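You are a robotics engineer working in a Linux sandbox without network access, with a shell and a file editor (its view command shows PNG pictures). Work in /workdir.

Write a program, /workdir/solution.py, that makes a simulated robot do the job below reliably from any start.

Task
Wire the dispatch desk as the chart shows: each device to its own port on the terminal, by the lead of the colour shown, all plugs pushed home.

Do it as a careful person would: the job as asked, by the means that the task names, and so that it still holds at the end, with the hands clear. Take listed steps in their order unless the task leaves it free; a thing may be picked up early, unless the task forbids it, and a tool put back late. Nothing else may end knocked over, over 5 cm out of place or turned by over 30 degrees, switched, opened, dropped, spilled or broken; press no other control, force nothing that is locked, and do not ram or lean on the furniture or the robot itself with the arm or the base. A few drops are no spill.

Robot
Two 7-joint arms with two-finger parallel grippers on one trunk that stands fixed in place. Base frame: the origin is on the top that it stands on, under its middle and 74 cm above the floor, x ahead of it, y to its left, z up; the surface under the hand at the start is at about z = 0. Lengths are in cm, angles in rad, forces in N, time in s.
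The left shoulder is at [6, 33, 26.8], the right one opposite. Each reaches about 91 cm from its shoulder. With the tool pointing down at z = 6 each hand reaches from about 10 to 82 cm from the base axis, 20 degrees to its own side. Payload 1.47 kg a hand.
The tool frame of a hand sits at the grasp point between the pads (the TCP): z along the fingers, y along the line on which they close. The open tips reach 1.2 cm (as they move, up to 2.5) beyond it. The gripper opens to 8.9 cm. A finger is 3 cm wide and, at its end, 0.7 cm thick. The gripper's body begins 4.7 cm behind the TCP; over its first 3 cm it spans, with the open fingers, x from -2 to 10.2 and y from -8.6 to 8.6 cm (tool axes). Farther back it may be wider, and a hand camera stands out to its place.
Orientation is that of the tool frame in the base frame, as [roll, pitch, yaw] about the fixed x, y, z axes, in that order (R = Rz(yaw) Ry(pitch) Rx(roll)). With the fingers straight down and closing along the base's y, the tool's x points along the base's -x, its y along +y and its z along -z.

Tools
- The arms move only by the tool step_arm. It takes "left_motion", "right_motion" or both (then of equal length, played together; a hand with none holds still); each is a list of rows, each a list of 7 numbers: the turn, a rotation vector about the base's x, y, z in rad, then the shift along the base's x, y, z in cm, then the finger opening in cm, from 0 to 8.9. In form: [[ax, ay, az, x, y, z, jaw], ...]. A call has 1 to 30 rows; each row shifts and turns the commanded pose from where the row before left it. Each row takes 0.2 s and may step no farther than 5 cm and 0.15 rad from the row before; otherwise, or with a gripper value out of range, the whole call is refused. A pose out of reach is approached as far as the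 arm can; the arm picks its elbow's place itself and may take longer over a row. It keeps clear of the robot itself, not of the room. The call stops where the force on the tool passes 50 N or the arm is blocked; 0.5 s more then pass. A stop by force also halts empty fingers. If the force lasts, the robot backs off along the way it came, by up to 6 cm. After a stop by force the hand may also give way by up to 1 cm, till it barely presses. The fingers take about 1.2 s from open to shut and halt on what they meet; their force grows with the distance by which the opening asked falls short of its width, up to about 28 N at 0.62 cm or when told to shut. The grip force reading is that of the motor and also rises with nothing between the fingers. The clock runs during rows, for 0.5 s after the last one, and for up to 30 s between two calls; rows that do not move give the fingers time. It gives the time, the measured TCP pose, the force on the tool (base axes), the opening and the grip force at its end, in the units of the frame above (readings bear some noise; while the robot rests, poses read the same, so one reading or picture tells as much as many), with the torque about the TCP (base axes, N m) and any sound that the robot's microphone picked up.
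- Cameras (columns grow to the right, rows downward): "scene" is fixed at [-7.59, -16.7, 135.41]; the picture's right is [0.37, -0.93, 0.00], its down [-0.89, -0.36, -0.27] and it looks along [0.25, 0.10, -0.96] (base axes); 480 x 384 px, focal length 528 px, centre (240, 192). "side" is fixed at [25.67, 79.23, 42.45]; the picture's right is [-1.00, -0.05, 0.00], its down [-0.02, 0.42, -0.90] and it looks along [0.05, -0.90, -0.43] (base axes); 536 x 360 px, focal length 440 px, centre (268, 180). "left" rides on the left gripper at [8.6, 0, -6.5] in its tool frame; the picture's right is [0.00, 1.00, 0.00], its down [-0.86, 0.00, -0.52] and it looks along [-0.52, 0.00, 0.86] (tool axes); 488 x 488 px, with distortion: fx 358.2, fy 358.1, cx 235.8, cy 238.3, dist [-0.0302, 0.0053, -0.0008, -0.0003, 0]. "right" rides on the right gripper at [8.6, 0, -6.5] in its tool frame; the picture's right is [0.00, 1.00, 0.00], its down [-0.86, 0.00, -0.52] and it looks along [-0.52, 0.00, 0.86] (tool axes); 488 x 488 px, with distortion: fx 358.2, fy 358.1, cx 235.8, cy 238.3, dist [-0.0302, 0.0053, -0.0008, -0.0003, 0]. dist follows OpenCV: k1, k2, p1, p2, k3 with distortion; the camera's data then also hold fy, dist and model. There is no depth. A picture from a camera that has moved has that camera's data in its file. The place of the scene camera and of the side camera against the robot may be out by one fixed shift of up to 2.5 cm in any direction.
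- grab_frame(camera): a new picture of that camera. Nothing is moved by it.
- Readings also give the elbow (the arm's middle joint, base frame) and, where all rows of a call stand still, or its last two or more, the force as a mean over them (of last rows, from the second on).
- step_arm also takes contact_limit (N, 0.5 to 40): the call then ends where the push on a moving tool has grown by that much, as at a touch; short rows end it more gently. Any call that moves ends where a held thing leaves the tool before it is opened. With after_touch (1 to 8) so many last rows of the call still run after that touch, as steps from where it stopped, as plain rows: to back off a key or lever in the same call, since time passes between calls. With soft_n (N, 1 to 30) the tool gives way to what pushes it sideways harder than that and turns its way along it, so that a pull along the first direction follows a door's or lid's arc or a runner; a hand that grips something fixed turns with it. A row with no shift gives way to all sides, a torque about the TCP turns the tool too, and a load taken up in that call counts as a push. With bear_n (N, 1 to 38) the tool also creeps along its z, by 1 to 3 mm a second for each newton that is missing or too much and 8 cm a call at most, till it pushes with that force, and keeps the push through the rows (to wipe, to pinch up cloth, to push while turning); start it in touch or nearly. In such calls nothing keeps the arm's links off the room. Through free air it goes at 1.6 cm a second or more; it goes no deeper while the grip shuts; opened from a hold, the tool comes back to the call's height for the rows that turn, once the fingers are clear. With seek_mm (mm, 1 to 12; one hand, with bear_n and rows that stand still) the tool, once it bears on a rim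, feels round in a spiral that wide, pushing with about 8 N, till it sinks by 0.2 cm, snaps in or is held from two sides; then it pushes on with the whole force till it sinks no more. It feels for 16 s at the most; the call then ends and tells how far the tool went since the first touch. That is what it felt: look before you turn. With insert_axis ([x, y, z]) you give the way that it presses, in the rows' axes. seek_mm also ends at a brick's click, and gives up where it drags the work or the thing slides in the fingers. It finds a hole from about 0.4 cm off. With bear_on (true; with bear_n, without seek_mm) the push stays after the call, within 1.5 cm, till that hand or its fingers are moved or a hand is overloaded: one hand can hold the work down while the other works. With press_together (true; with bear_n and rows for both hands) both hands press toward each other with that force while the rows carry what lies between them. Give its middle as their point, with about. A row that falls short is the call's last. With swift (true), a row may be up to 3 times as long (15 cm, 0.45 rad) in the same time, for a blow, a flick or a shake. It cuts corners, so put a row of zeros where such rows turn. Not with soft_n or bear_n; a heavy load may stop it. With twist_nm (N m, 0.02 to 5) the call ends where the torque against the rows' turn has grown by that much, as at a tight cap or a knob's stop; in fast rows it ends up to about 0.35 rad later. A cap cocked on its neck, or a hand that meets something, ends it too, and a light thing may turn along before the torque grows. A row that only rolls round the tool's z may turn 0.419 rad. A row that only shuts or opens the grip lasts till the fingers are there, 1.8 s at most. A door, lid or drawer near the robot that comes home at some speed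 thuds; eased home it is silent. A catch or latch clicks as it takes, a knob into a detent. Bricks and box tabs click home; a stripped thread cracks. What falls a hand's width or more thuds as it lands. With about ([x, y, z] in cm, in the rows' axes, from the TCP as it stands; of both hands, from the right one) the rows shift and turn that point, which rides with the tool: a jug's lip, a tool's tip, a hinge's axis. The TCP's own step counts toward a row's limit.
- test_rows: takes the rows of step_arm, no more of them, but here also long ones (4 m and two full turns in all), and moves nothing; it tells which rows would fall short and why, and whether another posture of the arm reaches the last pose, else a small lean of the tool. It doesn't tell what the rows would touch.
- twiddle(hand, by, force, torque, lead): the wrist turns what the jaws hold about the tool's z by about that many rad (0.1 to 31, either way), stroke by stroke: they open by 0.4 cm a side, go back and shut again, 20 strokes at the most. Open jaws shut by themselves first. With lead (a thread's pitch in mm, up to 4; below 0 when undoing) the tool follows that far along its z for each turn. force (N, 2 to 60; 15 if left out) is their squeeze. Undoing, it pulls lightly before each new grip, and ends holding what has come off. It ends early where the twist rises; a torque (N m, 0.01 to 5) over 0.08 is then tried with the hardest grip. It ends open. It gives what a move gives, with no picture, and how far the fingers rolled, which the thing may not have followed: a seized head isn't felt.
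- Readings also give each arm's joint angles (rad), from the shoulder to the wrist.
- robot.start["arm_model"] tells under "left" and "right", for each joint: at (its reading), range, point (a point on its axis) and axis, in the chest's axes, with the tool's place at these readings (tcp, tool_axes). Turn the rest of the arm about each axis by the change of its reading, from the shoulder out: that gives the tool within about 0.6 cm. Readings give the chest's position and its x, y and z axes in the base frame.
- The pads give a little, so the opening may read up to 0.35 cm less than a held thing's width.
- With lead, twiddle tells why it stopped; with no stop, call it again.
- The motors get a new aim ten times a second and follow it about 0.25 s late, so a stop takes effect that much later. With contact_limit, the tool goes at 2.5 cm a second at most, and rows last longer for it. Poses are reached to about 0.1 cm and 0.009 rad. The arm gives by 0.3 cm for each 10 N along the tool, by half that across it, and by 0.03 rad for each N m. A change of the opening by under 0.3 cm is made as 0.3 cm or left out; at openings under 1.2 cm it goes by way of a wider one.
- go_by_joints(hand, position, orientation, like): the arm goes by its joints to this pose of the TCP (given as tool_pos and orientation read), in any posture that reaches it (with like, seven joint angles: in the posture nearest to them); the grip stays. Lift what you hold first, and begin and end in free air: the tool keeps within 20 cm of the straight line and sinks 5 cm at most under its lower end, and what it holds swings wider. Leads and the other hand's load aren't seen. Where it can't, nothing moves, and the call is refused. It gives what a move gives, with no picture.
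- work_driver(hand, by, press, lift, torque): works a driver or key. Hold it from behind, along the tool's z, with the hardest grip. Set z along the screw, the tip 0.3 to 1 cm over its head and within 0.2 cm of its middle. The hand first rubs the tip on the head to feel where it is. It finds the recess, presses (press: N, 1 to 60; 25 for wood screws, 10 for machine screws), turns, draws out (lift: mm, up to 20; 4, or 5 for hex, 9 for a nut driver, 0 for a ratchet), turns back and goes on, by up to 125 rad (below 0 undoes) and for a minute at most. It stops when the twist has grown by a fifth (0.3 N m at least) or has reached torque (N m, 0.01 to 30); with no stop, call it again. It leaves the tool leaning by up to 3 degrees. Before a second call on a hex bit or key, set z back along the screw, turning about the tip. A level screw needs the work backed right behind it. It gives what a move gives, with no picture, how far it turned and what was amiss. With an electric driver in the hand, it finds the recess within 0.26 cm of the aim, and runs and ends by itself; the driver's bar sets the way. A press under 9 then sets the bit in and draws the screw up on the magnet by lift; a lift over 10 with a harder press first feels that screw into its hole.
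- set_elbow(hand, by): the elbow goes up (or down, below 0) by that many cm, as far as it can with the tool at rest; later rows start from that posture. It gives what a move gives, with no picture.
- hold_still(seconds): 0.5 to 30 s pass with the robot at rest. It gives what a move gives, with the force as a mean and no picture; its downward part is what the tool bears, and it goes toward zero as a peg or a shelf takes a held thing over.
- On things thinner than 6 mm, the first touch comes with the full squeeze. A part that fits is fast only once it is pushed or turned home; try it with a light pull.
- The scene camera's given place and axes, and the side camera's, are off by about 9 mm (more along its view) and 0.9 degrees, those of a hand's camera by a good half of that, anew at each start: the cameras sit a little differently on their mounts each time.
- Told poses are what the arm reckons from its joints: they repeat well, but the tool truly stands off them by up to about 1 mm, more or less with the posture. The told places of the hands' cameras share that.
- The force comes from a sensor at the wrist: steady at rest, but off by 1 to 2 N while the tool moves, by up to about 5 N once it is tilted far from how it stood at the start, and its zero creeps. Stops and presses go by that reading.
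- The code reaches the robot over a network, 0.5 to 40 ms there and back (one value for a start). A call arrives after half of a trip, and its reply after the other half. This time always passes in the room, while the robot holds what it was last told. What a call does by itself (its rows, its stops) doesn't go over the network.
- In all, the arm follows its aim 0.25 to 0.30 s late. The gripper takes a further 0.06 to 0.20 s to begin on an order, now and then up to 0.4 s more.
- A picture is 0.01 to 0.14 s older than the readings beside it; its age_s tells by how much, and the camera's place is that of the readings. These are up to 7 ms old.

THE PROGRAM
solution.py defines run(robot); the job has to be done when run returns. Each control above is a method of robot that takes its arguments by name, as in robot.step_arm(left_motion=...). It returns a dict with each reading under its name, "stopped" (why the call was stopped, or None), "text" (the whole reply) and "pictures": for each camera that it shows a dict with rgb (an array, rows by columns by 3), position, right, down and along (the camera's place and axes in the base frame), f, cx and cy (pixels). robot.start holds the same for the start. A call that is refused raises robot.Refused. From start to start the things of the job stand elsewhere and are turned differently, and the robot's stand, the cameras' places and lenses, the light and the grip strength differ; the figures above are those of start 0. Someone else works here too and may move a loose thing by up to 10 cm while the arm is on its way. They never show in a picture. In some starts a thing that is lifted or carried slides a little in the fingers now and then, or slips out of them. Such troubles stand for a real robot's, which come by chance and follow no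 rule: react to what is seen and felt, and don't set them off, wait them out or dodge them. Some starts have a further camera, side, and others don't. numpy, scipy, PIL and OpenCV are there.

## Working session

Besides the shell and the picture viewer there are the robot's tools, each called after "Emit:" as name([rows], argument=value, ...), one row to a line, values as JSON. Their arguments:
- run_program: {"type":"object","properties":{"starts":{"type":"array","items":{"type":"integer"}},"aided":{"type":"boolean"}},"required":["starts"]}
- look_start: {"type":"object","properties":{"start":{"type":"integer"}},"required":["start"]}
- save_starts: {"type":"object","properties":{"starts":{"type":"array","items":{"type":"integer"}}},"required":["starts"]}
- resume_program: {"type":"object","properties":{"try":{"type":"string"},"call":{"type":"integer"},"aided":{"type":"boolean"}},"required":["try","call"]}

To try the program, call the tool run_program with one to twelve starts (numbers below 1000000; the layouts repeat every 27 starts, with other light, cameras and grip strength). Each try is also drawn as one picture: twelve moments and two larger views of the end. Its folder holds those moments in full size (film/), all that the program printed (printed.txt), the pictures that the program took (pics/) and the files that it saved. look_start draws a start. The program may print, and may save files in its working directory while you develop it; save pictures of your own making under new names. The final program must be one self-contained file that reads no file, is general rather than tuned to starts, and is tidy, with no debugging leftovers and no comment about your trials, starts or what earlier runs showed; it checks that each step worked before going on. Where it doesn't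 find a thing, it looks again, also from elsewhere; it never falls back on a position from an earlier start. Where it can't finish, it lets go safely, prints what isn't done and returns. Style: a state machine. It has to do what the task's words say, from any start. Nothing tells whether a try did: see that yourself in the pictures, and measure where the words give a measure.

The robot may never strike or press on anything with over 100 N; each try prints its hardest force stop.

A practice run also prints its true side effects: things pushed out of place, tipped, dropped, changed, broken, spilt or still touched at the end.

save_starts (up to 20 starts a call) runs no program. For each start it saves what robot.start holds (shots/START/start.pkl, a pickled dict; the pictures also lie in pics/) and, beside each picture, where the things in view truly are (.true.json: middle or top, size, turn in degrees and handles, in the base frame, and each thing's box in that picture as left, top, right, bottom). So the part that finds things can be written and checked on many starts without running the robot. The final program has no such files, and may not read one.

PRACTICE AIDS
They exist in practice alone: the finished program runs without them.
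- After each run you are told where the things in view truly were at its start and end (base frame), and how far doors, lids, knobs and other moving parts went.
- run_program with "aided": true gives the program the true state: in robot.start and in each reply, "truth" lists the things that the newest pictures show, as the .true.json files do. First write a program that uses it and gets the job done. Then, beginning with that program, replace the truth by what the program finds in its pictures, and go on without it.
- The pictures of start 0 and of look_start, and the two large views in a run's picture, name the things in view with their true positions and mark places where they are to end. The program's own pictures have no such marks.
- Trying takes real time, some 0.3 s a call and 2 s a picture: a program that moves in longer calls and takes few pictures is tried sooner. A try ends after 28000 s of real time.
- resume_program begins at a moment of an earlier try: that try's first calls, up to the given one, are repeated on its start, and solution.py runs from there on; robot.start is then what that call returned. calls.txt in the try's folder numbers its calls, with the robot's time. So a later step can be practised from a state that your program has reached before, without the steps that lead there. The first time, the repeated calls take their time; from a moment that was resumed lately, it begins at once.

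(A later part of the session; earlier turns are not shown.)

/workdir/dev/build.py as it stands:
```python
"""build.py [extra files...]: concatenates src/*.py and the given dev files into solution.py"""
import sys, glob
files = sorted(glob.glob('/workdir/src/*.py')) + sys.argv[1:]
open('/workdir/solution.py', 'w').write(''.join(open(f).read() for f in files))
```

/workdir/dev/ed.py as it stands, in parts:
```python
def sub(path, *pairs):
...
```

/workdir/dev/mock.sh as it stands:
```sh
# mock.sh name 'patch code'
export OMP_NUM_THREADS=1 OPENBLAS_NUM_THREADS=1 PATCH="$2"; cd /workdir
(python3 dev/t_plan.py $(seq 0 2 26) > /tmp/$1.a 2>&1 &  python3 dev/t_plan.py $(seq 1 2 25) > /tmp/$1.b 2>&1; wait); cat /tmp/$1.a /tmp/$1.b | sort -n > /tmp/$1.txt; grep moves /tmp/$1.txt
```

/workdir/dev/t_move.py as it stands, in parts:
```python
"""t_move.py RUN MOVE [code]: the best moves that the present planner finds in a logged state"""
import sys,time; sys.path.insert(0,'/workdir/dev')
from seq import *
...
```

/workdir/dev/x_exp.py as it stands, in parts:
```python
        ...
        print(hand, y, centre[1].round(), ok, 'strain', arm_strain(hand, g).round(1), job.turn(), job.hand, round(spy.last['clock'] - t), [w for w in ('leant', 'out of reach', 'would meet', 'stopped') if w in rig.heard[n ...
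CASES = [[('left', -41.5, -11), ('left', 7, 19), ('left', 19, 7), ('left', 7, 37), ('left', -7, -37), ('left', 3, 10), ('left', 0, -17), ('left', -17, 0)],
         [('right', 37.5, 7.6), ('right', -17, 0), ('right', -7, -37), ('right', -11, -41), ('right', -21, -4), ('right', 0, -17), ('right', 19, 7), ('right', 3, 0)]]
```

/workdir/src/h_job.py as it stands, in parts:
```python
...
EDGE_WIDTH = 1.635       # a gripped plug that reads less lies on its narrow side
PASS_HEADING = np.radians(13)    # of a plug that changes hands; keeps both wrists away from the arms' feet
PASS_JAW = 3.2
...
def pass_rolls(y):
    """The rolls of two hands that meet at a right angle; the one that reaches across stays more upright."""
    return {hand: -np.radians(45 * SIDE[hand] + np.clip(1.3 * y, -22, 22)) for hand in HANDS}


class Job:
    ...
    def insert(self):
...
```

```bash
cd /workdir; cat > /tmp/p.py <<'EOF'
import sys; sys.path.insert(0,'/workdir/dev')
from ed import sub
sub('src/h_job.py',('np.radians(13)    #','np.radians(10)    #'),('np.clip(1.3 * y, -22, 22)','np.clip(2.6 * y, -22, 22)'))
s=open('/workdir/dev/x_exp.py').read()
s=s[:s.index('CASES = [[')]+'''CASES = [[('left', 7, 19), ('left', 15, 3), ('left', 3, 15), ('left', 10, 0), ('left', 8, -5), ('left', -13, 4), ('left', -17, 0), ('left', 0, 0)],
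         [('right', -17, 0), ('right', -13, 4), ('right', -3, -33), ('right', -4, -21), ('right', -9, 0), ('right', 0, -17), ('right', 15, 3), ('right', 3, 15)]]
'''
open('/workdir/dev/x_exp.py','w').write(s)
EOF
python3 /tmp/p.py; python3 dev/build.py dev/x_log.py dev/x_exp.py
```

```text
(no output)
```

Emit:
run_program(starts=[0,1])

```text
start 0: the program ran to its end; ended at 300 s after 143 calls; force stops 0; side effects: none; picture: runs/040_start0/film.png
truly, at the start (base frame, cm): blue lead middle [33.5, -5.5, 0.5]; blue plug middle [35.4, 17.7, 0.8], turned -6.0 degrees; blue plug middle [30.3, -28.5, 0.8], turned 171.0 degrees; green lead middle [17.1, -25.1, 0.3]; green plug middle [14.7, -7.3, 0.8], turned 8.0 degrees; green plug middle [19.5, -42.9, 0.8], turned -172.0 degrees; red lead middle [34.5, 8.3, 0.3]; red plug middle [32.4, 26.0, 0.8], turned 6.0 degrees; red plug middle [36.4, -9.5, 0.8], turned -175.0 degrees; white lead middle [32.3, -16.5, 0.3]; white plug middle [31.5, 2.5, 0.8], turned -6.0 degrees; white plug middle [32.6, -35.4, 0.8], turned 170.0 degrees; yellow lead middle [21.5, 15.0, 0.3]; yellow plug middle [22.7, 34.6, 0.8], turned -4.0 degrees; yellow plug middle [20.2, -4.6, 0.8], turned 176.0 degrees; wiring chart middle [64.2, -3.5, 13.3], turned -92.0 degrees
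truly, at the end (base frame, cm): blue lead middle [33.5, -5.5, 0.5]; blue plug middle [35.4, 17.7, 0.8], turned -6.0 degrees; blue plug middle [30.3, -28.5, 0.8], turned 171.0 degrees; green lead middle [17.1, -25.1, 0.3]; green plug middle [14.7, -7.3, 0.8], turned 8.0 degrees; green plug middle [19.5, -42.9, 0.8], turned -172.0 degrees; red lead middle [34.5, 8.3, 0.3]; red plug middle [32.4, 26.0, 0.8], turned 6.0 degrees; red plug middle [36.4, -9.5, 0.8], turned -175.0 degrees; white lead middle [32.3, -16.5, 0.3]; white plug middle [31.5, 2.5, 0.8], turned -6.0 degrees; white plug middle [32.6, -35.4, 0.8], turned 170.0 degrees; yellow lead middle [21.5, 15.0, 0.3]; yellow plug middle [22.7, 34.6, 0.8], turned -4.0 degrees; yellow plug middle [20.2, -4.6, 0.8], turned 176.0 degrees; wiring chart middle [64.2, -3.5, 13.3], turned -92.0 degrees
left 7 11.0 True strain 0.0 State.AIM right 29 []
left 15 11.0 True strain 0.0 State.AIM right 29 []
left 3 7.0 True strain 0.0 State.AIM right 30 []
left 10 6.0 True strain 0.0 State.AIM right 29 []
left 8 3.0 True strain 0.0 State.AIM right 30 []
left -13 -7.0 True strain 0.0 State.AIM right 29 []
left -17 -11.0 True strain 0.0 State.AIM right 29 []
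left 0 0.0 True strain 0.0 State.AIM right 28 []

start 1: the program ran to its end; ended at 309 s after 143 calls; force stops 0; side effects: none; picture: runs/040_start1/film.png
truly, at the start (base frame, cm): blue lead middle [27.3, 2.3, 0.3]; blue plug middle [27.5, 25.6, 0.8], turned 0.0 degrees; blue plug middle [25.9, -20.9, 0.8], turned 172.0 degrees; green lead middle [30.3, -36.0, 0.3]; green plug middle [35.3, -18.9, 0.8], turned -6.0 degrees; green plug middle [24.6, -53.1, 0.8], turned 166.0 degrees; red lead middle [34.1, 15.4, 0.3]; red plug middle [33.6, 33.3, 0.8], turned 1.0 degrees; red plug middle [34.5, -2.6, 0.8], turned -179.0 degrees; white lead middle [31.9, -30.8, 0.4]; white plug middle [31.0, -11.5, 0.8], turned 1.0 degrees; white plug middle [31.3, -49.9, 0.8], turned 168.0 degrees; yellow lead middle [24.7, 25.8, 0.3]; yellow plug middle [30.4, 44.6, 0.8], turned -17.0 degrees; yellow plug middle [19.1, 7.0, 0.8], turned 163.0 degrees; wiring chart middle [64.0, -1.1, 13.3], turned -91.0 degrees
truly, at the end (base frame, cm): blue lead middle [27.3, 2.3, 0.3]; blue plug middle [27.5, 25.6, 0.8], turned 0.0 degrees; blue plug middle [25.9, -20.9, 0.8], turned 172.0 degrees; green lead middle [30.3, -36.0, 0.3]; green plug middle [35.3, -18.9, 0.8], turned -6.0 degrees; green plug middle [24.6, -53.1, 0.8], turned 166.0 degrees; red lead middle [34.1, 15.4, 0.3]; red plug middle [33.6, 33.3, 0.8], turned 1.0 degrees; red plug middle [34.5, -2.6, 0.8], turned -179.0 degrees; white lead middle [31.9, -30.8, 0.4]; white plug middle [31.0, -11.5, 0.8], turned 1.0 degrees; white plug middle [31.3, -49.9, 0.8], turned 168.0 degrees; yellow lead middle [24.7, 25.8, 0.3]; yellow plug middle [30.4, 44.6, 0.8], turned -17.0 degrees; yellow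 plug middle [19.1, 7.0, 0.8], turned 163.0 degrees; wiring chart middle [64.0, -1.1, 13.3], turned -91.0 degrees
right -17 -11.0 True strain 0.0 State.AIM left 29 []
right -13 -7.0 True strain 0.0 State.AIM left 31 []
right -3 -14.0 True strain 0.0 State.AIM left 32 []
right -4 -10.0 True strain 0.0 State.AIM left 30 []
right -9 -6.0 True strain 0.0 State.AIM left 30 []
right 0 -6.0 True strain 0.0 State.AIM left 31 []
right 15 11.0 True strain 0.0 State.AIM left 29 []
right 3 7.0 True strain 0.0 State.AIM left 29 []
```

```bash
cd /workdir; ls -la /tmp/*.txt | tail -5; tail -2 $(ls -t /tmp/*.txt | head -1); (nohup bash dev/mock.sh s1 '' > /tmp/s1.out 2>&1 &); python3 dev/mk_resume.py 029_start51 8 10
```

```text
-rw-r--r-- 1 agent agent 1611 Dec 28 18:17 /tmp/b4r.txt
-rw-r--r-- 1 agent agent 1719 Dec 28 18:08 /tmp/b6.txt
-rw-r--r-- 1 agent agent 1886 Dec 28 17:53 /tmp/base.txt
-rw-r--r-- 1 agent agent 1632 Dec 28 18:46 /tmp/c.txt
-rw-r--r-- 1 agent agent 1694 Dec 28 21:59 /tmp/m26.txt
25 bp22 wp bp16 yI yI rp16 bI wI wI rI rI bI gI gI 65s
26 bp16 rc rc yc gp gI(1.0).. gI rc bI bI wI wI rI rI yI(1.5) yI 88s
resume at call 238
```

Emit:
resume_program(try="029_start51", call=238)

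```text
start 51: the program ran to its end; ended at 954 s after 313 calls; force stops 1, the hardest at 50 N; side effects: none; picture: runs/041_start51/film.png
truly, at the start (base frame, cm): blue lead middle [32.5, 0.1, 0.3]; blue plug middle [30.4, 23.5, 0.8], turned 5.0 degrees; blue plug middle [34.7, -23.2, 0.8], turned -175.0 degrees; green lead middle [16.3, -14.5, 0.3]; green plug middle [16.6, 3.4, 0.8], turned -1.0 degrees; green plug middle [16.1, -32.5, 0.8], turned 179.0 degrees; red lead middle [21.7, 13.7, 0.8]; red plug middle [23.0, 31.7, 0.8], turned -3.0 degrees; red plug middle [21.1, -4.1, 0.8], turned 177.0 degrees; white lead middle [30.4, -20.4, 0.3]; white plug middle [27.1, -1.2, 0.8], turned 10.0 degrees; white plug middle [33.6, -39.6, 0.8], turned -170.0 degrees; yellow lead middle [24.6, 22.3, 0.3]; yellow plug middle [27.3, 41.7, 0.8], turned -8.0 degrees; yellow plug middle [21.8, 2.8, 0.8], turned 172.0 degrees; wiring chart middle [63.3, -3.0, 13.3], turned -94.0 degrees
truly, at the end (base frame, cm): blue lead middle [27.4, 17.1, 1.5]; blue plug middle [37.4, 31.4, 3.4], turned -88.0 degrees; blue plug middle [37.3, 1.7, 3.4], turned -93.0 degrees; green lead middle [28.1, 12.0, 1.8]; green plug middle [37.4, 17.0, 3.4], turned -90.0 degrees; green plug middle [37.4, 5.2, 3.4], turned -90.0 degrees; red lead middle [26.3, -10.3, 1.7]; red plug middle [37.4, -2.0, 3.5], turned 90.0 degrees; red plug middle [32.1, -19.7, 1.1], turned 148.0 degrees; white lead middle [28.9, -16.8, 1.4]; white plug middle [37.5, -5.6, 3.4], turned -90.0 degrees; white plug middle [37.4, -29.0, 3.4], turned -90.0 degrees; yellow lead middle [31.4, -24.2, 2.2]; yellow plug middle [37.6, -9.2, 3.4], turned -89.0 degrees; yellow plug middle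 [37.7, -39.5, 3.4], turned -90.0 degrees
Not done: no plug is home in the sockets for red at y = -19
bIR yIR rpL28 rcL yIR gIL gIR rIL !grip>release rIL !carry>turn !turn>aim rIL !grip>release !plan>finish clock 954 real 1699
```

```bash
cd /workdir; cat /tmp/s1.out; cat /tmp/s1.txt; grep moves /tmp/m26.txt; awk '/MOVE 8 /,0' runs/041_start51/log.txt | sed -e "s/{'hand.*//" | grep -v "pic p" | cut -c1-210 | head -150
```

```text
moves 185 buried 0
moves 191 buried 0
0 rp16 wc bp28 bp16 wI wI rp28 rI rI bI bI yI yI gI gI 46s
moves 185 buried 0
moves 191 buried 0
1 yp16 rp22 rp16 bI bI gp22 gI gc gI wI wI rI rI yI yI 50s
2 rp28 yp16 bI bI. wI. wI. rI rI gI gI yI yI 34s
3 bc wp28 wI wI yI yI rI bc rI bI bI gI gI 36s
4 wc rp yp bp(2.3) bc wI(1.0) wI yI(0.5) yI bp rp rI(0.9). rI(1.3) bI bI gI gI 53s
5 bp gp28 wI wI yI yI bp16 rp16(2.2) rc bI rI rI bI gI gI 41s
6 bc bp wI wI rI rI yp16 bI(1.6) bI(1.2) yI yI 23s
7 wp16 yp bI bI gI gI yI yI rI. rI wI wI 34s
8 gc wp16 bp22 rc yp16 bI bI. gp16. wI. wI. rp gI gI rI rI yI yI 54s
9 bp16 yp22 wI rp16 wI yI(0.9). yI bc rI rI bI bI gI gI 40s
10 bI bI. wI. wI. yp rI rI gI gI yI(0.3) yI 27s
11 wp16 yp gp bp28 bc rI rI bI(1.6) wp16 bI. wI wI gI gI yI(0.9) yI(1.4) 54s
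12 bI bI. wp16. wI. wI. rI. rc. rI. yp gI gI yI yI 34s
13 wc yp28 rp bp16 bI(1.4) bI. wI. wI. yI gI gI yI rI rI 48s
14 rp22 rp bI bI wI wI yI yI gI rI. rI gI 33s
15 yp16 wp16 yc bI bI gI gI wI(0.4) wI rI rI yI yI 40s
16 gp22 bc bp16 wp28 wI wI yI rp16 rI(0.8). yI(0.8) rI bI bI gI gI 44s
17 wp16 rp16 rp bI bI gp gI gI rI rI yI(0.4) yI wI wI 42s
18 rp16 bc wI wI rI rI yI bI yI bI gI gI 34s
19 rp28 bI. wI. wI. gp16. yp16. rI(0.6) bI rI gI gI yI(0.5) yI 37s
20 rc wp bp28 gp16 bI(1.7) bI gI(1.5).. gI wI wI rI rI yI(1.5) yp yI 44s
21 bc rp28 yp16 wp16 gc rp(2.7) bI(1.6) bI(0.8) gp wI wI rI rI gI gI yI yI 58s
22 bp28 yp16 wI wI yI rp22 yI rI rI bI bI gI gI 38s
23 wp gp16 bc wI wI(1.9) bp rI rI gp22 gI gI yI yI bI bI 43s
24 wp16 yp16 bI bI. wI. wI. yI yI rI rI gI gI 37s
25 bp22 wp bp16 yI yI rp16 bI wI wI rI rI bI gI gI 40s
26 bp16 rc rc yc gp gI(1.0).. gI rc bI bI wI wI rI rI yI(1.4) yI 49s
moves 185 buried 0
moves 192 buried 0
   MOVE 8 rIL cost 0.70 way [[19.0, 13.0, 105.0], [18.0, 11.0, 105.0], [18.0, 6.0, 63.0], [34.0, -2.0, 0.0]] style {'lean': 0.21, 'back': 0.6, 'floor': 0.1} lift 5.0 clock 807.3 real 1245 call 222
== approach
   #223 [808.9] l [19.52, 12.05, 9.83] h105.1 l12.0 r-0.0 F[0.1, 1.1, -0.4] w2.55 q[0.9, -0.4, 0.1, 2.8, -0.0, 0.9, -0.3]   (2s)
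        ['stops so far: 1, the hardest at 50 N']
   fit red q0.93 [19.29 13.27  0.51] d [ 0.15 -0.12 -0.29] [-0.4  -2.06  2.81]
== grip
   #225 [813.1] l [19.61, 12.2, 2.79] h107.9 l12.0 r0.1 F[0.4, 1.1, -0.2] w2.55 q[0.9, -0.1, 0.1, 2.9, -0.0, 0.6, -0.2] {'contact_limit': 4}  (7s)
        ['stops so far: 1, the hardest at 50 N']
   #226 [814.3] l [19.61, 12.2, 2.79] h107.9 l12.0 r0.1 F[0.4, 0.9, -0.2] w1.6 q[0.9, -0.1, 0.1, 2.9, -0.0, 0.6, -0.2]   (3s)
        ['stops so far: 1, the hardest at 50 N']
   #227 [815.3] l [19.61, 12.2, 2.79] h107.9 l12.0 r0.1 F[0.3, 1.0, -0.2] w1.6 q[0.9, -0.1, 0.1, 2.9, -0.0, 0.6, -0.2]   (2s)
        ['stops so far: 1, the hardest at 50 N']
== release
   #228 [816.8] l [19.61, 12.2, 2.78] h107.9 l12.0 r0.1 F[0.3, 1.0, -0.1] w2.41 q[0.9, -0.1, 0.1, 2.9, -0.0, 0.6, -0.2]   (3s)
        ['stops so far: 1, the hardest at 50 N']
   #229 [817.5] l [19.61, 12.2, 2.78] h107.9 l12.0 r0.1 F[0.3, 1.1, -0.2] w2.41 q[0.9, -0.1, 0.1, 2.9, -0.0, 0.6, -0.2]   (1s)
        ['stops so far: 1, the hardest at 50 N']
   #230 [819.3] l [19.65, 12.17, 9.82] h107.9 l11.9 r0.0 F[0.3, 1.0, 0.0] w2.41 q[0.9, -0.4, 0.1, 2.8, 0.0, 0.9, -0.2]   (3s)
        ['stops so far: 1, the hardest at 50 N']
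== look
   #231 [820.7] l [19.62, 12.2, 25.04] h107.9 l11.8 r-0.0 F[0.3, 1.1, -0.1] w2.41 q[0.9, -0.6, 0.1, 2.5, -0.0, 1.5, -0.3]   (2s)
        ['stops so far: 1, the hardest at 50 N']
   #232 [823.9] go_by_jointsl [24.99, 9.5, 27.0] h-0.1 l-20.0 r-0.1 F[0.5, 1.3, 0.0] w2.41 q[0.9, -0.4, -0.2, 2.3, 0.2, 1.5, -2.4] 
        ['stops so far: 1, the hardest at 50 N']
   #233 [826.0] go_by_jointsr [25.0, -16.4, 26.96] h0.1 l-20.0 r-0.3 F[0.4, 0.3, 0.5] w8.87 q[0.9, -0.5, -0.3, 2.4, 0.1, 1.6, -2.5] 
        ['stops so far: 1, the hardest at 50 N']
   #234 [827.6] l [24.99, 9.5, 27.0] h-0.1 l-20.0 r-0.0 F[0.4, 1.4, 0.2] w8.84 q[0.9, -0.4, -0.2, 2.3, 0.2, 1.5, -2.4]   (2s)
   #234 [827.6] r [25.02, -16.45, 26.97] h0.0 l-20.0 r-0.2 F[0.4, 0.4, 0.6] w8.87 q[0.9, -0.6, -0.3, 2.4, 0.1, 1.6, -2.5]   (2s)
        ['stops so far: 1, the hardest at 50 N']
   #237 [829.1] l [25.04, 26.5, 26.96] h0.0 l-20.0 r-0.3 F[0.4, 1.8, 0.0] w8.84 q[0.7, -0.7, -0.4, 2.5, -0.1, 1.7, -2.7]   (2s)
   #237 [829.1] r [25.0, -33.5, 26.94] h-16.4 l-20.1 r0.1 F[0.2, 0.3, 0.7] w8.87 q[0.6, -0.8, -0.5, 2.5, -0.2, 1.7, -2.6]   (2s)
        ['stops so far: 1, the hardest at 50 N']
   #240 [831.2] l [24.96, 43.48, 27.01] h44.2 l-20.2 r-0.2 F[-0.3, 1.1, 0.1] w8.84 q[0.3, -0.8, -0.7, 2.4, -0.3, 1.7, -2.5]   (3s)
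   #240 [831.2] r [24.99, -50.45, 26.96] h-57.5 l-19.8 r0.1 F[0.4, 0.7, 0.6] w8.87 q[0.3, -0.8, -0.8, 2.3, -0.3, 1.7, -2.4]   (3s)
        ['stops so far: 1, the hardest at 50 N']
   leads [('red', 36.5, [0, 1], '', [0.87, 0.93]), ('yellow', 39.8, [], {'red'}, [1.0, 1.0]), ('green', 37.0, [], '', [1.0, 1.0]), ('blue', 48.0, [], {'green'}, [1.0, 1.0]), ('white', 40.0, [], {'red', 'yellow'
== plan
   #243 [835.4] go_by_jointsr [22.03, -52.04, 38.0] h-70.1 l0.1 r0.0 F[0.6, 0.5, 0.1] w8.87 q[-0.3, -0.8, -0.3, 2.2, -0.2, 1.7, -2.5] 
        ['stops so far: 1, the hardest at 50 N']
   #244 [838.5] go_by_jointsl [18.76, 15.06, 25.02] h104.5 l-0.2 r0.1 F[-0.5, 0.8, -0.7] w8.84 q[1.0, -0.9, -0.0, 2.7, -0.0, 1.4, -0.3] 
        ['stops so far: 1, the hardest at 50 N']
   MOVE 9 rIL cost 1.15 way [[19.0, 13.0, 105.0], [14.0, 11.0, 105.0], [14.0, 8.0, 63.0], [32.0, -8.0, 0.0]] style {'lean': 0.0, 'back': -2.15, 'floor': 0.1} lift 5.0 clock 838.5 real 1305 call 245
== approach
   #246 [840.1] l [18.66, 15.09, 9.54] h104.5 l-0.1 r0.1 F[-0.2, 0.7, -0.4] w2.65 q[1.0, -0.7, -0.0, 3.1, -0.0, 0.8, -0.4]   (2s)
        ['stops so far: 1, the hardest at 50 N']
   fit red q0.93 [19.32 13.14  0.47] d [ 0.06 -0.12 -0.33] [-0.06  1.64  2.28]
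== grip
   #248 [844.4] l [18.71, 15.22, 2.49] h107.0 l0.3 r0.2 F[-0.3, 0.4, -0.6] w2.65 q[1.0, -0.4, -0.0, 3.1, -0.0, 0.4, -0.3] {'contact_limit': 4}  (6s)
        ['stops so far: 1, the hardest at 50 N']
   #249 [845.7] l [18.7, 15.22, 2.51] h107.0 l-0.0 r-0.3 F[-0.3, 0.5, 0.4] w1.6 q[1.0, -0.4, 0.0, 3.1, -0.0, 0.4, -0.3]   (2s)
        ['stops so far: 1, the hardest at 50 N']
   #250 [846.7] l [18.7, 15.22, 2.51] h107.0 l-0.0 r-0.3 F[-0.2, 0.4, 0.2] w1.6 q[1.0, -0.4, 0.0, 3.1, -0.0, 0.4, -0.3]   (2s)
        ['stops so far: 1, the hardest at 50 N']
== carry
   #251 [847.9] l [18.69, 15.22, 3.09] h107.0 l0.1 r-0.3 F[-0.3, 0.6, -1.0] w1.6 q[1.0, -0.4, 0.0, 3.1, -0.0, 0.4, -0.3]   (4s)
        ['stops so far: 1, the hardest at 50 N']
   #252 [854.5] l [15.34, 9.74, 7.53] h61.9 l0.1 r0.1 F[-0.3, 0.9, -0.8] w1.6 q[1.2, -0.5, -0.1, 3.0, -0.0, 0.6, -0.8] {'contact_limit': 6}  (25s)
        ['stops so far: 1, the hardest at 50 N']
   #253 [861.2] l [26.17, -0.47, 7.49] h26.2 l0.1 r-0.0 F[-0.4, 0.9, -0.9] w1.6 q[1.3, 0.0, -0.2, 2.5, 0.0, 0.6, -1.7] {'contact_limit': 6}  (28s)
        ['stops so far: 1, the hardest at 50 N']
   #254 [866.1] l [34.03, -7.99, 7.46] h0.4 l-0.2 r0.1 F[-0.5, 0.9, -0.7] w1.6 q[1.2, 0.3, -0.2, 2.1, 0.1, 0.7, -2.2] {'contact_limit': 6}  (19s)
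        ['stops so far: 1, the hardest at 50 N']
== turn
   #255 [869.5] l [34.07, -7.93, 14.06] h0.5 l-0.6 r0.1 F[-0.3, 0.9, -0.6] w1.6 q[1.2, 0.2, -0.2, 2.1, 0.1, 0.9, -2.2] {'contact_limit': 6}  (13s)
        ['stops so far: 1, the hardest at 50 N']
   fit red q0.65 [31.73 -7.91 12.39] d [-0.21 -0.02  0.33] [ 0.41 -1.91  0.89]
   #257 [871.5] go_by_jointsr [32.04, -27.91, 24.96] h0.1 l-0.0 r0.1 F[0.6, 0.4, -0.2] w8.87 q[0.7, -0.8, -0.4, 2.6, -0.3, 1.3, -2.6] 
        ['stops so far: 1, the hardest at 50 N']
   #258 [873.1] l [34.16, -6.8, 13.51] h10.4 l-2.8 r-24.7 F[-1.3, 0.4, -0.8] w1.6 q[1.1, 0.0, -0.2, 2.4, 0.6, 0.4, -2.6] {'contact_limit': 10}  (5s)
        ['stops so far: 1, the hardest at 50 N']
   #259 [876.1] r [30.2, -14.43, 14.84] h10.3 l12.3 r65.9 F[0.7, 0.8, 1.0] w3.2 q[1.1, -1.4, -1.8, 3.0, -0.6, 0.5, -3.0]   (7s)
        ['stops so far: 1, the hardest at 50 N']
   #260 [879.0] r [30.38, -9.9, 12.87] h10.3 l12.2 r65.7 F[0.7, 0.9, 1.0] w3.2 q[1.4, -1.4, -2.0, 3.0, -1.1, 0.3, -2.6] {'contact_limit': 4}  (7s)
        ['stops so far: 1, the hardest at 50 N']
   #261 [880.4] r [30.38, -9.9, 12.87] h9.8 l11.8 r65.8 F[0.8, 1.1, 1.4] w1.77 q[1.4, -1.4, -2.0, 3.0, -1.1, 0.3, -2.6]   (4s)
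        ['stops so far: 1, the hardest at 50 N']
   #262 [881.4] r [30.38, -9.9, 12.87] h9.8 l11.8 r65.8 F[0.8, 1.3, 1.3] w1.77 q[1.4, -1.4, -2.0, 3.0, -1.1, 0.3, -2.6]   (3s)
        ['stops so far: 1, the hardest at 50 N']
   #263 [882.5] l [34.16, -6.84, 13.47] h10.6 l-3.2 r-24.4 F[-1.3, 0.5, -0.6] w3.2 q[1.1, 0.0, -0.2, 2.4, 0.6, 0.4, -2.6]   (3s)
        ['stops so far: 1, the hardest at 50 N']
   #264 [883.3] l [34.15, -6.84, 13.47] h10.5 l-3.2 r-24.4 F[-1.3, 0.5, -0.5] w3.2 q[1.1, 0.0, -0.2, 2.4, 0.6, 0.4, -2.6]   (2s)
        ['stops so far: 1, the hardest at 50 N']
   #265 [884.9] l [34.07, -4.73, 18.08] h10.6 l-3.1 r-24.4 F[-1.2, 0.4, -1.0] w3.2 q[1.1, -0.1, -0.2, 2.4, 0.5, 0.5, -2.5]   (4s)
        ['stops so far: 1, the hardest at 50 N']
   #266 [888.0] l [31.83, 12.15, 25.1] h0.3 l0.3 r0.0 F[-0.2, 0.3, -0.9] w3.2 q[0.9, -0.5, -0.2, 2.4, -0.1, 1.2, -2.4]   (8s)
        ['stops so far: 1, the hardest at 50 N']
   #267 [890.1] go_by_jointsl [21.94, 51.99, 38.02] h70.1 l0.1 r-0.2 F[-0.1, 0.8, -0.2] w3.2 q[-0.3, -0.8, -0.3, 2.2, -0.2, 1.7, -2.5] 
        ['stops so far: 1, the hardest at 50 N']
   #268 [893.0] r [30.12, -7.89, 13.89] h0.2 l11.9 r0.2 F[0.6, 0.3, -0.4] w1.73 q[1.7, -0.5, -0.9, 2.7, -0.8, 0.9, -1.7] {'contact_limit': 10}  (17s)
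        ['stops so far: 1, the hardest at 50 N']
   #269 [897.0] r [31.59, -1.92, 8.16] h0.2 l11.9 r0.2 F[0.4, 0.5, -0.6] w1.73 q[2.0, -0.0, -1.1, 2.6, -0.4, 0.5, -1.9] {'contact_limit': 6}  (24s)
        ['stops so far: 1, the hardest at 50 N']
== aim
   #270 [899.0] r [31.69, -1.94, 5.14] h0.2 l11.9 r0.2 F[0.4, 0.5, -0.5] w1.73 q[2.0, 0.1, -1.0, 2.6, -0.2, 0.3, -2.1] {'contact_limit': 6}  (12s)
        ['stops so far: 1, the hardest at 50 N']
   fit red q0.96 [33.66 -1.88  3.19] d [ 0.15 -0.01 -0.11] [ 0.13 -0.95 -0.79]
== insert
   #272 [900.9] r [34.23, -1.89, 5.26] h0.3 l11.0 r-0.0 F[0.4, 0.5, -0.6] w1.73 q[1.8, 0.2, -0.9, 2.5, -0.0, 0.4, -2.2] {'contact_limit': 6}  (12s)
        ['stops so far: 1, the hardest at 50 N']
   #273 [907.6] r [35.8, -1.93, 5.49] h-0.0 l6.9 r-0.8 F[-0.6, 0.3, -0.5] w1.67 q[1.7, 0.2, -0.8, 2.5, 0.1, 0.5, -2.4] {'bear_n': 25, 'seek_mm': 5, 'insert_axis': [1, 0, 0]} stopped in row 5 (right hand): it sa
        ['the right tool went since the first touch: [0.83, -0.03, 0.2]', 'heard: snap', 'stops so far: 1, the hardest at 50 N', 'stopped in row 5 (right hand): it sank and bears again, or is held from two side
== release
   #274 [908.8] r [35.8, -1.92, 5.49] h-0.0 l7.0 r-0.8 F[0.6, 0.5, -0.3] w2.41 q[1.7, 0.2, -0.8, 2.5, 0.1, 0.5, -2.4]   (3s)
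        ['stops so far: 1, the hardest at 50 N']
   #275 [909.5] r [35.8, -1.93, 5.49] h-0.0 l6.9 r-0.8 F[0.5, 0.4, -0.5] w2.41 q[1.7, 0.2, -0.8, 2.5, 0.1, 0.5, -2.4]   (2s)
        ['stops so far: 1, the hardest at 50 N']
   #276 [911.3] r [35.83, -1.95, 12.49] h-0.0 l7.0 r-0.8 F[0.6, 0.4, -0.5] w2.41 q[1.7, -0.0, -0.9, 2.4, -0.2, 0.7, -2.2]   (3s)
        ['stops so far: 1, the hardest at 50 N']
== look
   #277 [912.5] r [35.82, -1.98, 25.05] h0.0 l7.0 r-0.7 F[0.8, 0.4, -0.5] w2.41 q[1.7, -0.3, -0.8, 2.2, -0.4, 1.1, -2.0]   (3s)
        ['stops so far: 1, the hardest at 50 N']
   #278 [914.2] go_by_jointsr [25.01, -16.48, 27.05] h-0.2 l-19.6 r0.1 F[0.7, 0.5, 0.3] w2.41 q[0.9, -0.6, -0.3, 2.4, 0.1, 1.6, -2.5] 
        ['stops so far: 1, the hardest at 50 N']
   #279 [917.1] go_by_jointsl [25.06, 9.63, 27.05] h-0.1 l-20.1 r0.0 F[0.4, 1.7, 0.4] w3.2 q[0.9, -0.4, -0.2, 2.3, 0.2, 1.5, -2.4] 
        ['stops so far: 1, the hardest at 50 N']
   #280 [918.8] l [25.06, 9.63, 27.05] h-0.1 l-20.1 r0.0 F[0.5, 1.6, 0.4] w8.84 q[0.9, -0.4, -0.2, 2.3, 0.2, 1.5, -2.4]   (4s)
   #280 [918.8] r [25.03, -16.46, 27.02] h0.2 l-20.1 r0.2 F[0.6, 0.4, 0.3] w8.87 q[0.9, -0.6, -0.3, 2.4, 0.1, 1.6, -2.5]   (4s)
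        ['stops so far: 1, the hardest at 50 N']
   #283 [921.1] l [25.02, 26.5, 27.0] h-0.1 l-20.1 r0.1 F[0.7, 1.6, 0.3] w8.84 q[0.7, -0.7, -0.4, 2.5, -0.1, 1.7, -2.7]   (4s)
   #283 [921.1] r [25.0, -33.45, 27.01] h-16.6 l-20.0 r-0.0 F[0.5, 0.4, 0.4] w8.87 q[0.6, -0.8, -0.5, 2.5, -0.2, 1.7, -2.6]   (4s)
        ['stops so far: 1, the hardest at 50 N']
   #286 [923.1] l [25.05, 43.54, 27.0] h44.2 l-20.0 r-0.0 F[-0.3, 1.0, -0.3] w8.84 q[0.3, -0.8, -0.7, 2.4, -0.3, 1.7, -2.5]   (4s)
   #286 [923.1] r [24.97, -50.44, 26.93] h-57.6 l-20.0 r-0.0 F[0.5, 0.4, 0.0] w8.87 q[0.3, -0.8, -0.8, 2.3, -0.3, 1.7, -2.4]   (4s)
        ['stops so far: 1, the hardest at 50 N']
   leads [('red', 35.8, [1], '', [1.0, 0.96]), ('yellow', 39.8, [], {'red'}, [1.0, 1.0]), ('green', 37.0, [], '', [1.0, 1.0]), ('blue', 48.1, [], {'green'}, [1.0, 1.0]), ('white', 40.0, [], {'red', 'yellow'}, [
== plan
   #289 [927.1] go_by_jointsr [21.99, -51.97, 38.05] h-70.2 l0.2 r0.0 F[0.3, 0.2, -0.1] w8.87 q[-0.3, -0.8, -0.3, 2.2, -0.2, 1.7, -2.5] 
        ['stops so far: 1, the hardest at 50 N']
   #290 [929.3] go_by_jointsl [30.39, -18.9, 25.03] h-42.0 l12.0 r0.1 F[-1.0, 0.1, -1.0] w8.84 q[0.8, 0.2, 0.4, 1.8, -0.2, 1.0, -2.6] 
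        ['stops so far: 1, the hardest at 50 N']
   MOVE 10 rIL cost 1.20 way [[31.0, -20.0, -42.0], [32.0, -19.0, -28.0], [33.0, -19.0, -14.0], [34.0, -19.0, 0.0]] style {'lean': 0.21, 'back': 0.6, 'floor': 0.45} lift 5.0 clock 929.3 real 1618 call 291
== approach
   #292 [930.9] l [30.42, -18.87, 10.15] h-41.9 l11.9 r-0.1 F[-0.9, 0.3, -1.1] w2.65 q[0.8, 0.4, 0.4, 2.0, -0.4, 0.6, -2.4]   (4s)
        ['stops so far: 1, the hardest at 50 N']
   fit red q0.95 [ 31.35 -19.86   0.77] d [ 0.33 -0.13 -0.26] [-1.4  -3.09  0.23]
== grip
   #294 [934.6] l [30.61, -19.28, 3.95] h-41.8 l12.0 r-0.1 F[-1.1, 0.5, -0.7] w2.65 q[0.8, 0.5, 0.3, 2.0, -0.5, 0.5, -2.3] {'contact_limit': 4} stopped in row 16 (left hand): the force on the tool changed by as
        ['stops so far: 1, the hardest at 50 N', "stopped in row 16 (left hand): the force on the tool changed by as much as was asked; the commanded pose now lies on the row's line, as far along as the tool go
== release
   #295 [935.9] l [30.6, -19.16, 3.96] h-41.8 l12.0 r-0.1 F[-1.0, 0.3, -1.1] w2.35 q[0.8, 0.5, 0.3, 2.0, -0.5, 0.5, -2.3]   (8s)
        ['stops so far: 1, the hardest at 50 N']
   #296 [936.7] l [30.6, -19.16, 3.96] h-41.8 l12.0 r-0.1 F[-1.1, 0.2, -1.0] w2.35 q[0.8, 0.5, 0.3, 2.0, -0.5, 0.5, -2.3]   (4s)
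        ['stops so far: 1, the hardest at 50 N']
   #297 [938.5] l [30.53, -19.2, 10.98] h-41.8 l12.0 r-0.1 F[-1.0, 0.4, -1.1] w2.35 q[0.8, 0.4, 0.4, 2.0, -0.4, 0.7, -2.4]   (10s)
        ['stops so far: 1, the hardest at 50 N']
== look
   #298 [939.9] l [30.55, -19.18, 25.02] h-41.8 l11.9 r-0.1 F[-0.7, 0.3, -1.6] w2.35 q[0.7, 0.2, 0.5, 1.8, -0.2, 1.0, -2.6]   (3s)
        ['stops so far: 1, the hardest at 50 N']
   #299 [941.3] go_by_jointsl [25.04, 9.54, 26.99] h0.1 l-19.7 r-0.1 F[0.5, 1.5, 0.1] w2.35 q[0.9, -0.4, -0.2, 2.3, 0.2, 1.5, -2.4] 
        ['stops so far: 1, the hardest at 50 N']
```

```bash
cd /workdir; rm -rf dev/src_pre_s1; cp -r src dev/src_042; python3 dev/build.py dev/x_log.py dev/x_run.py
```

```text
(no output)
```

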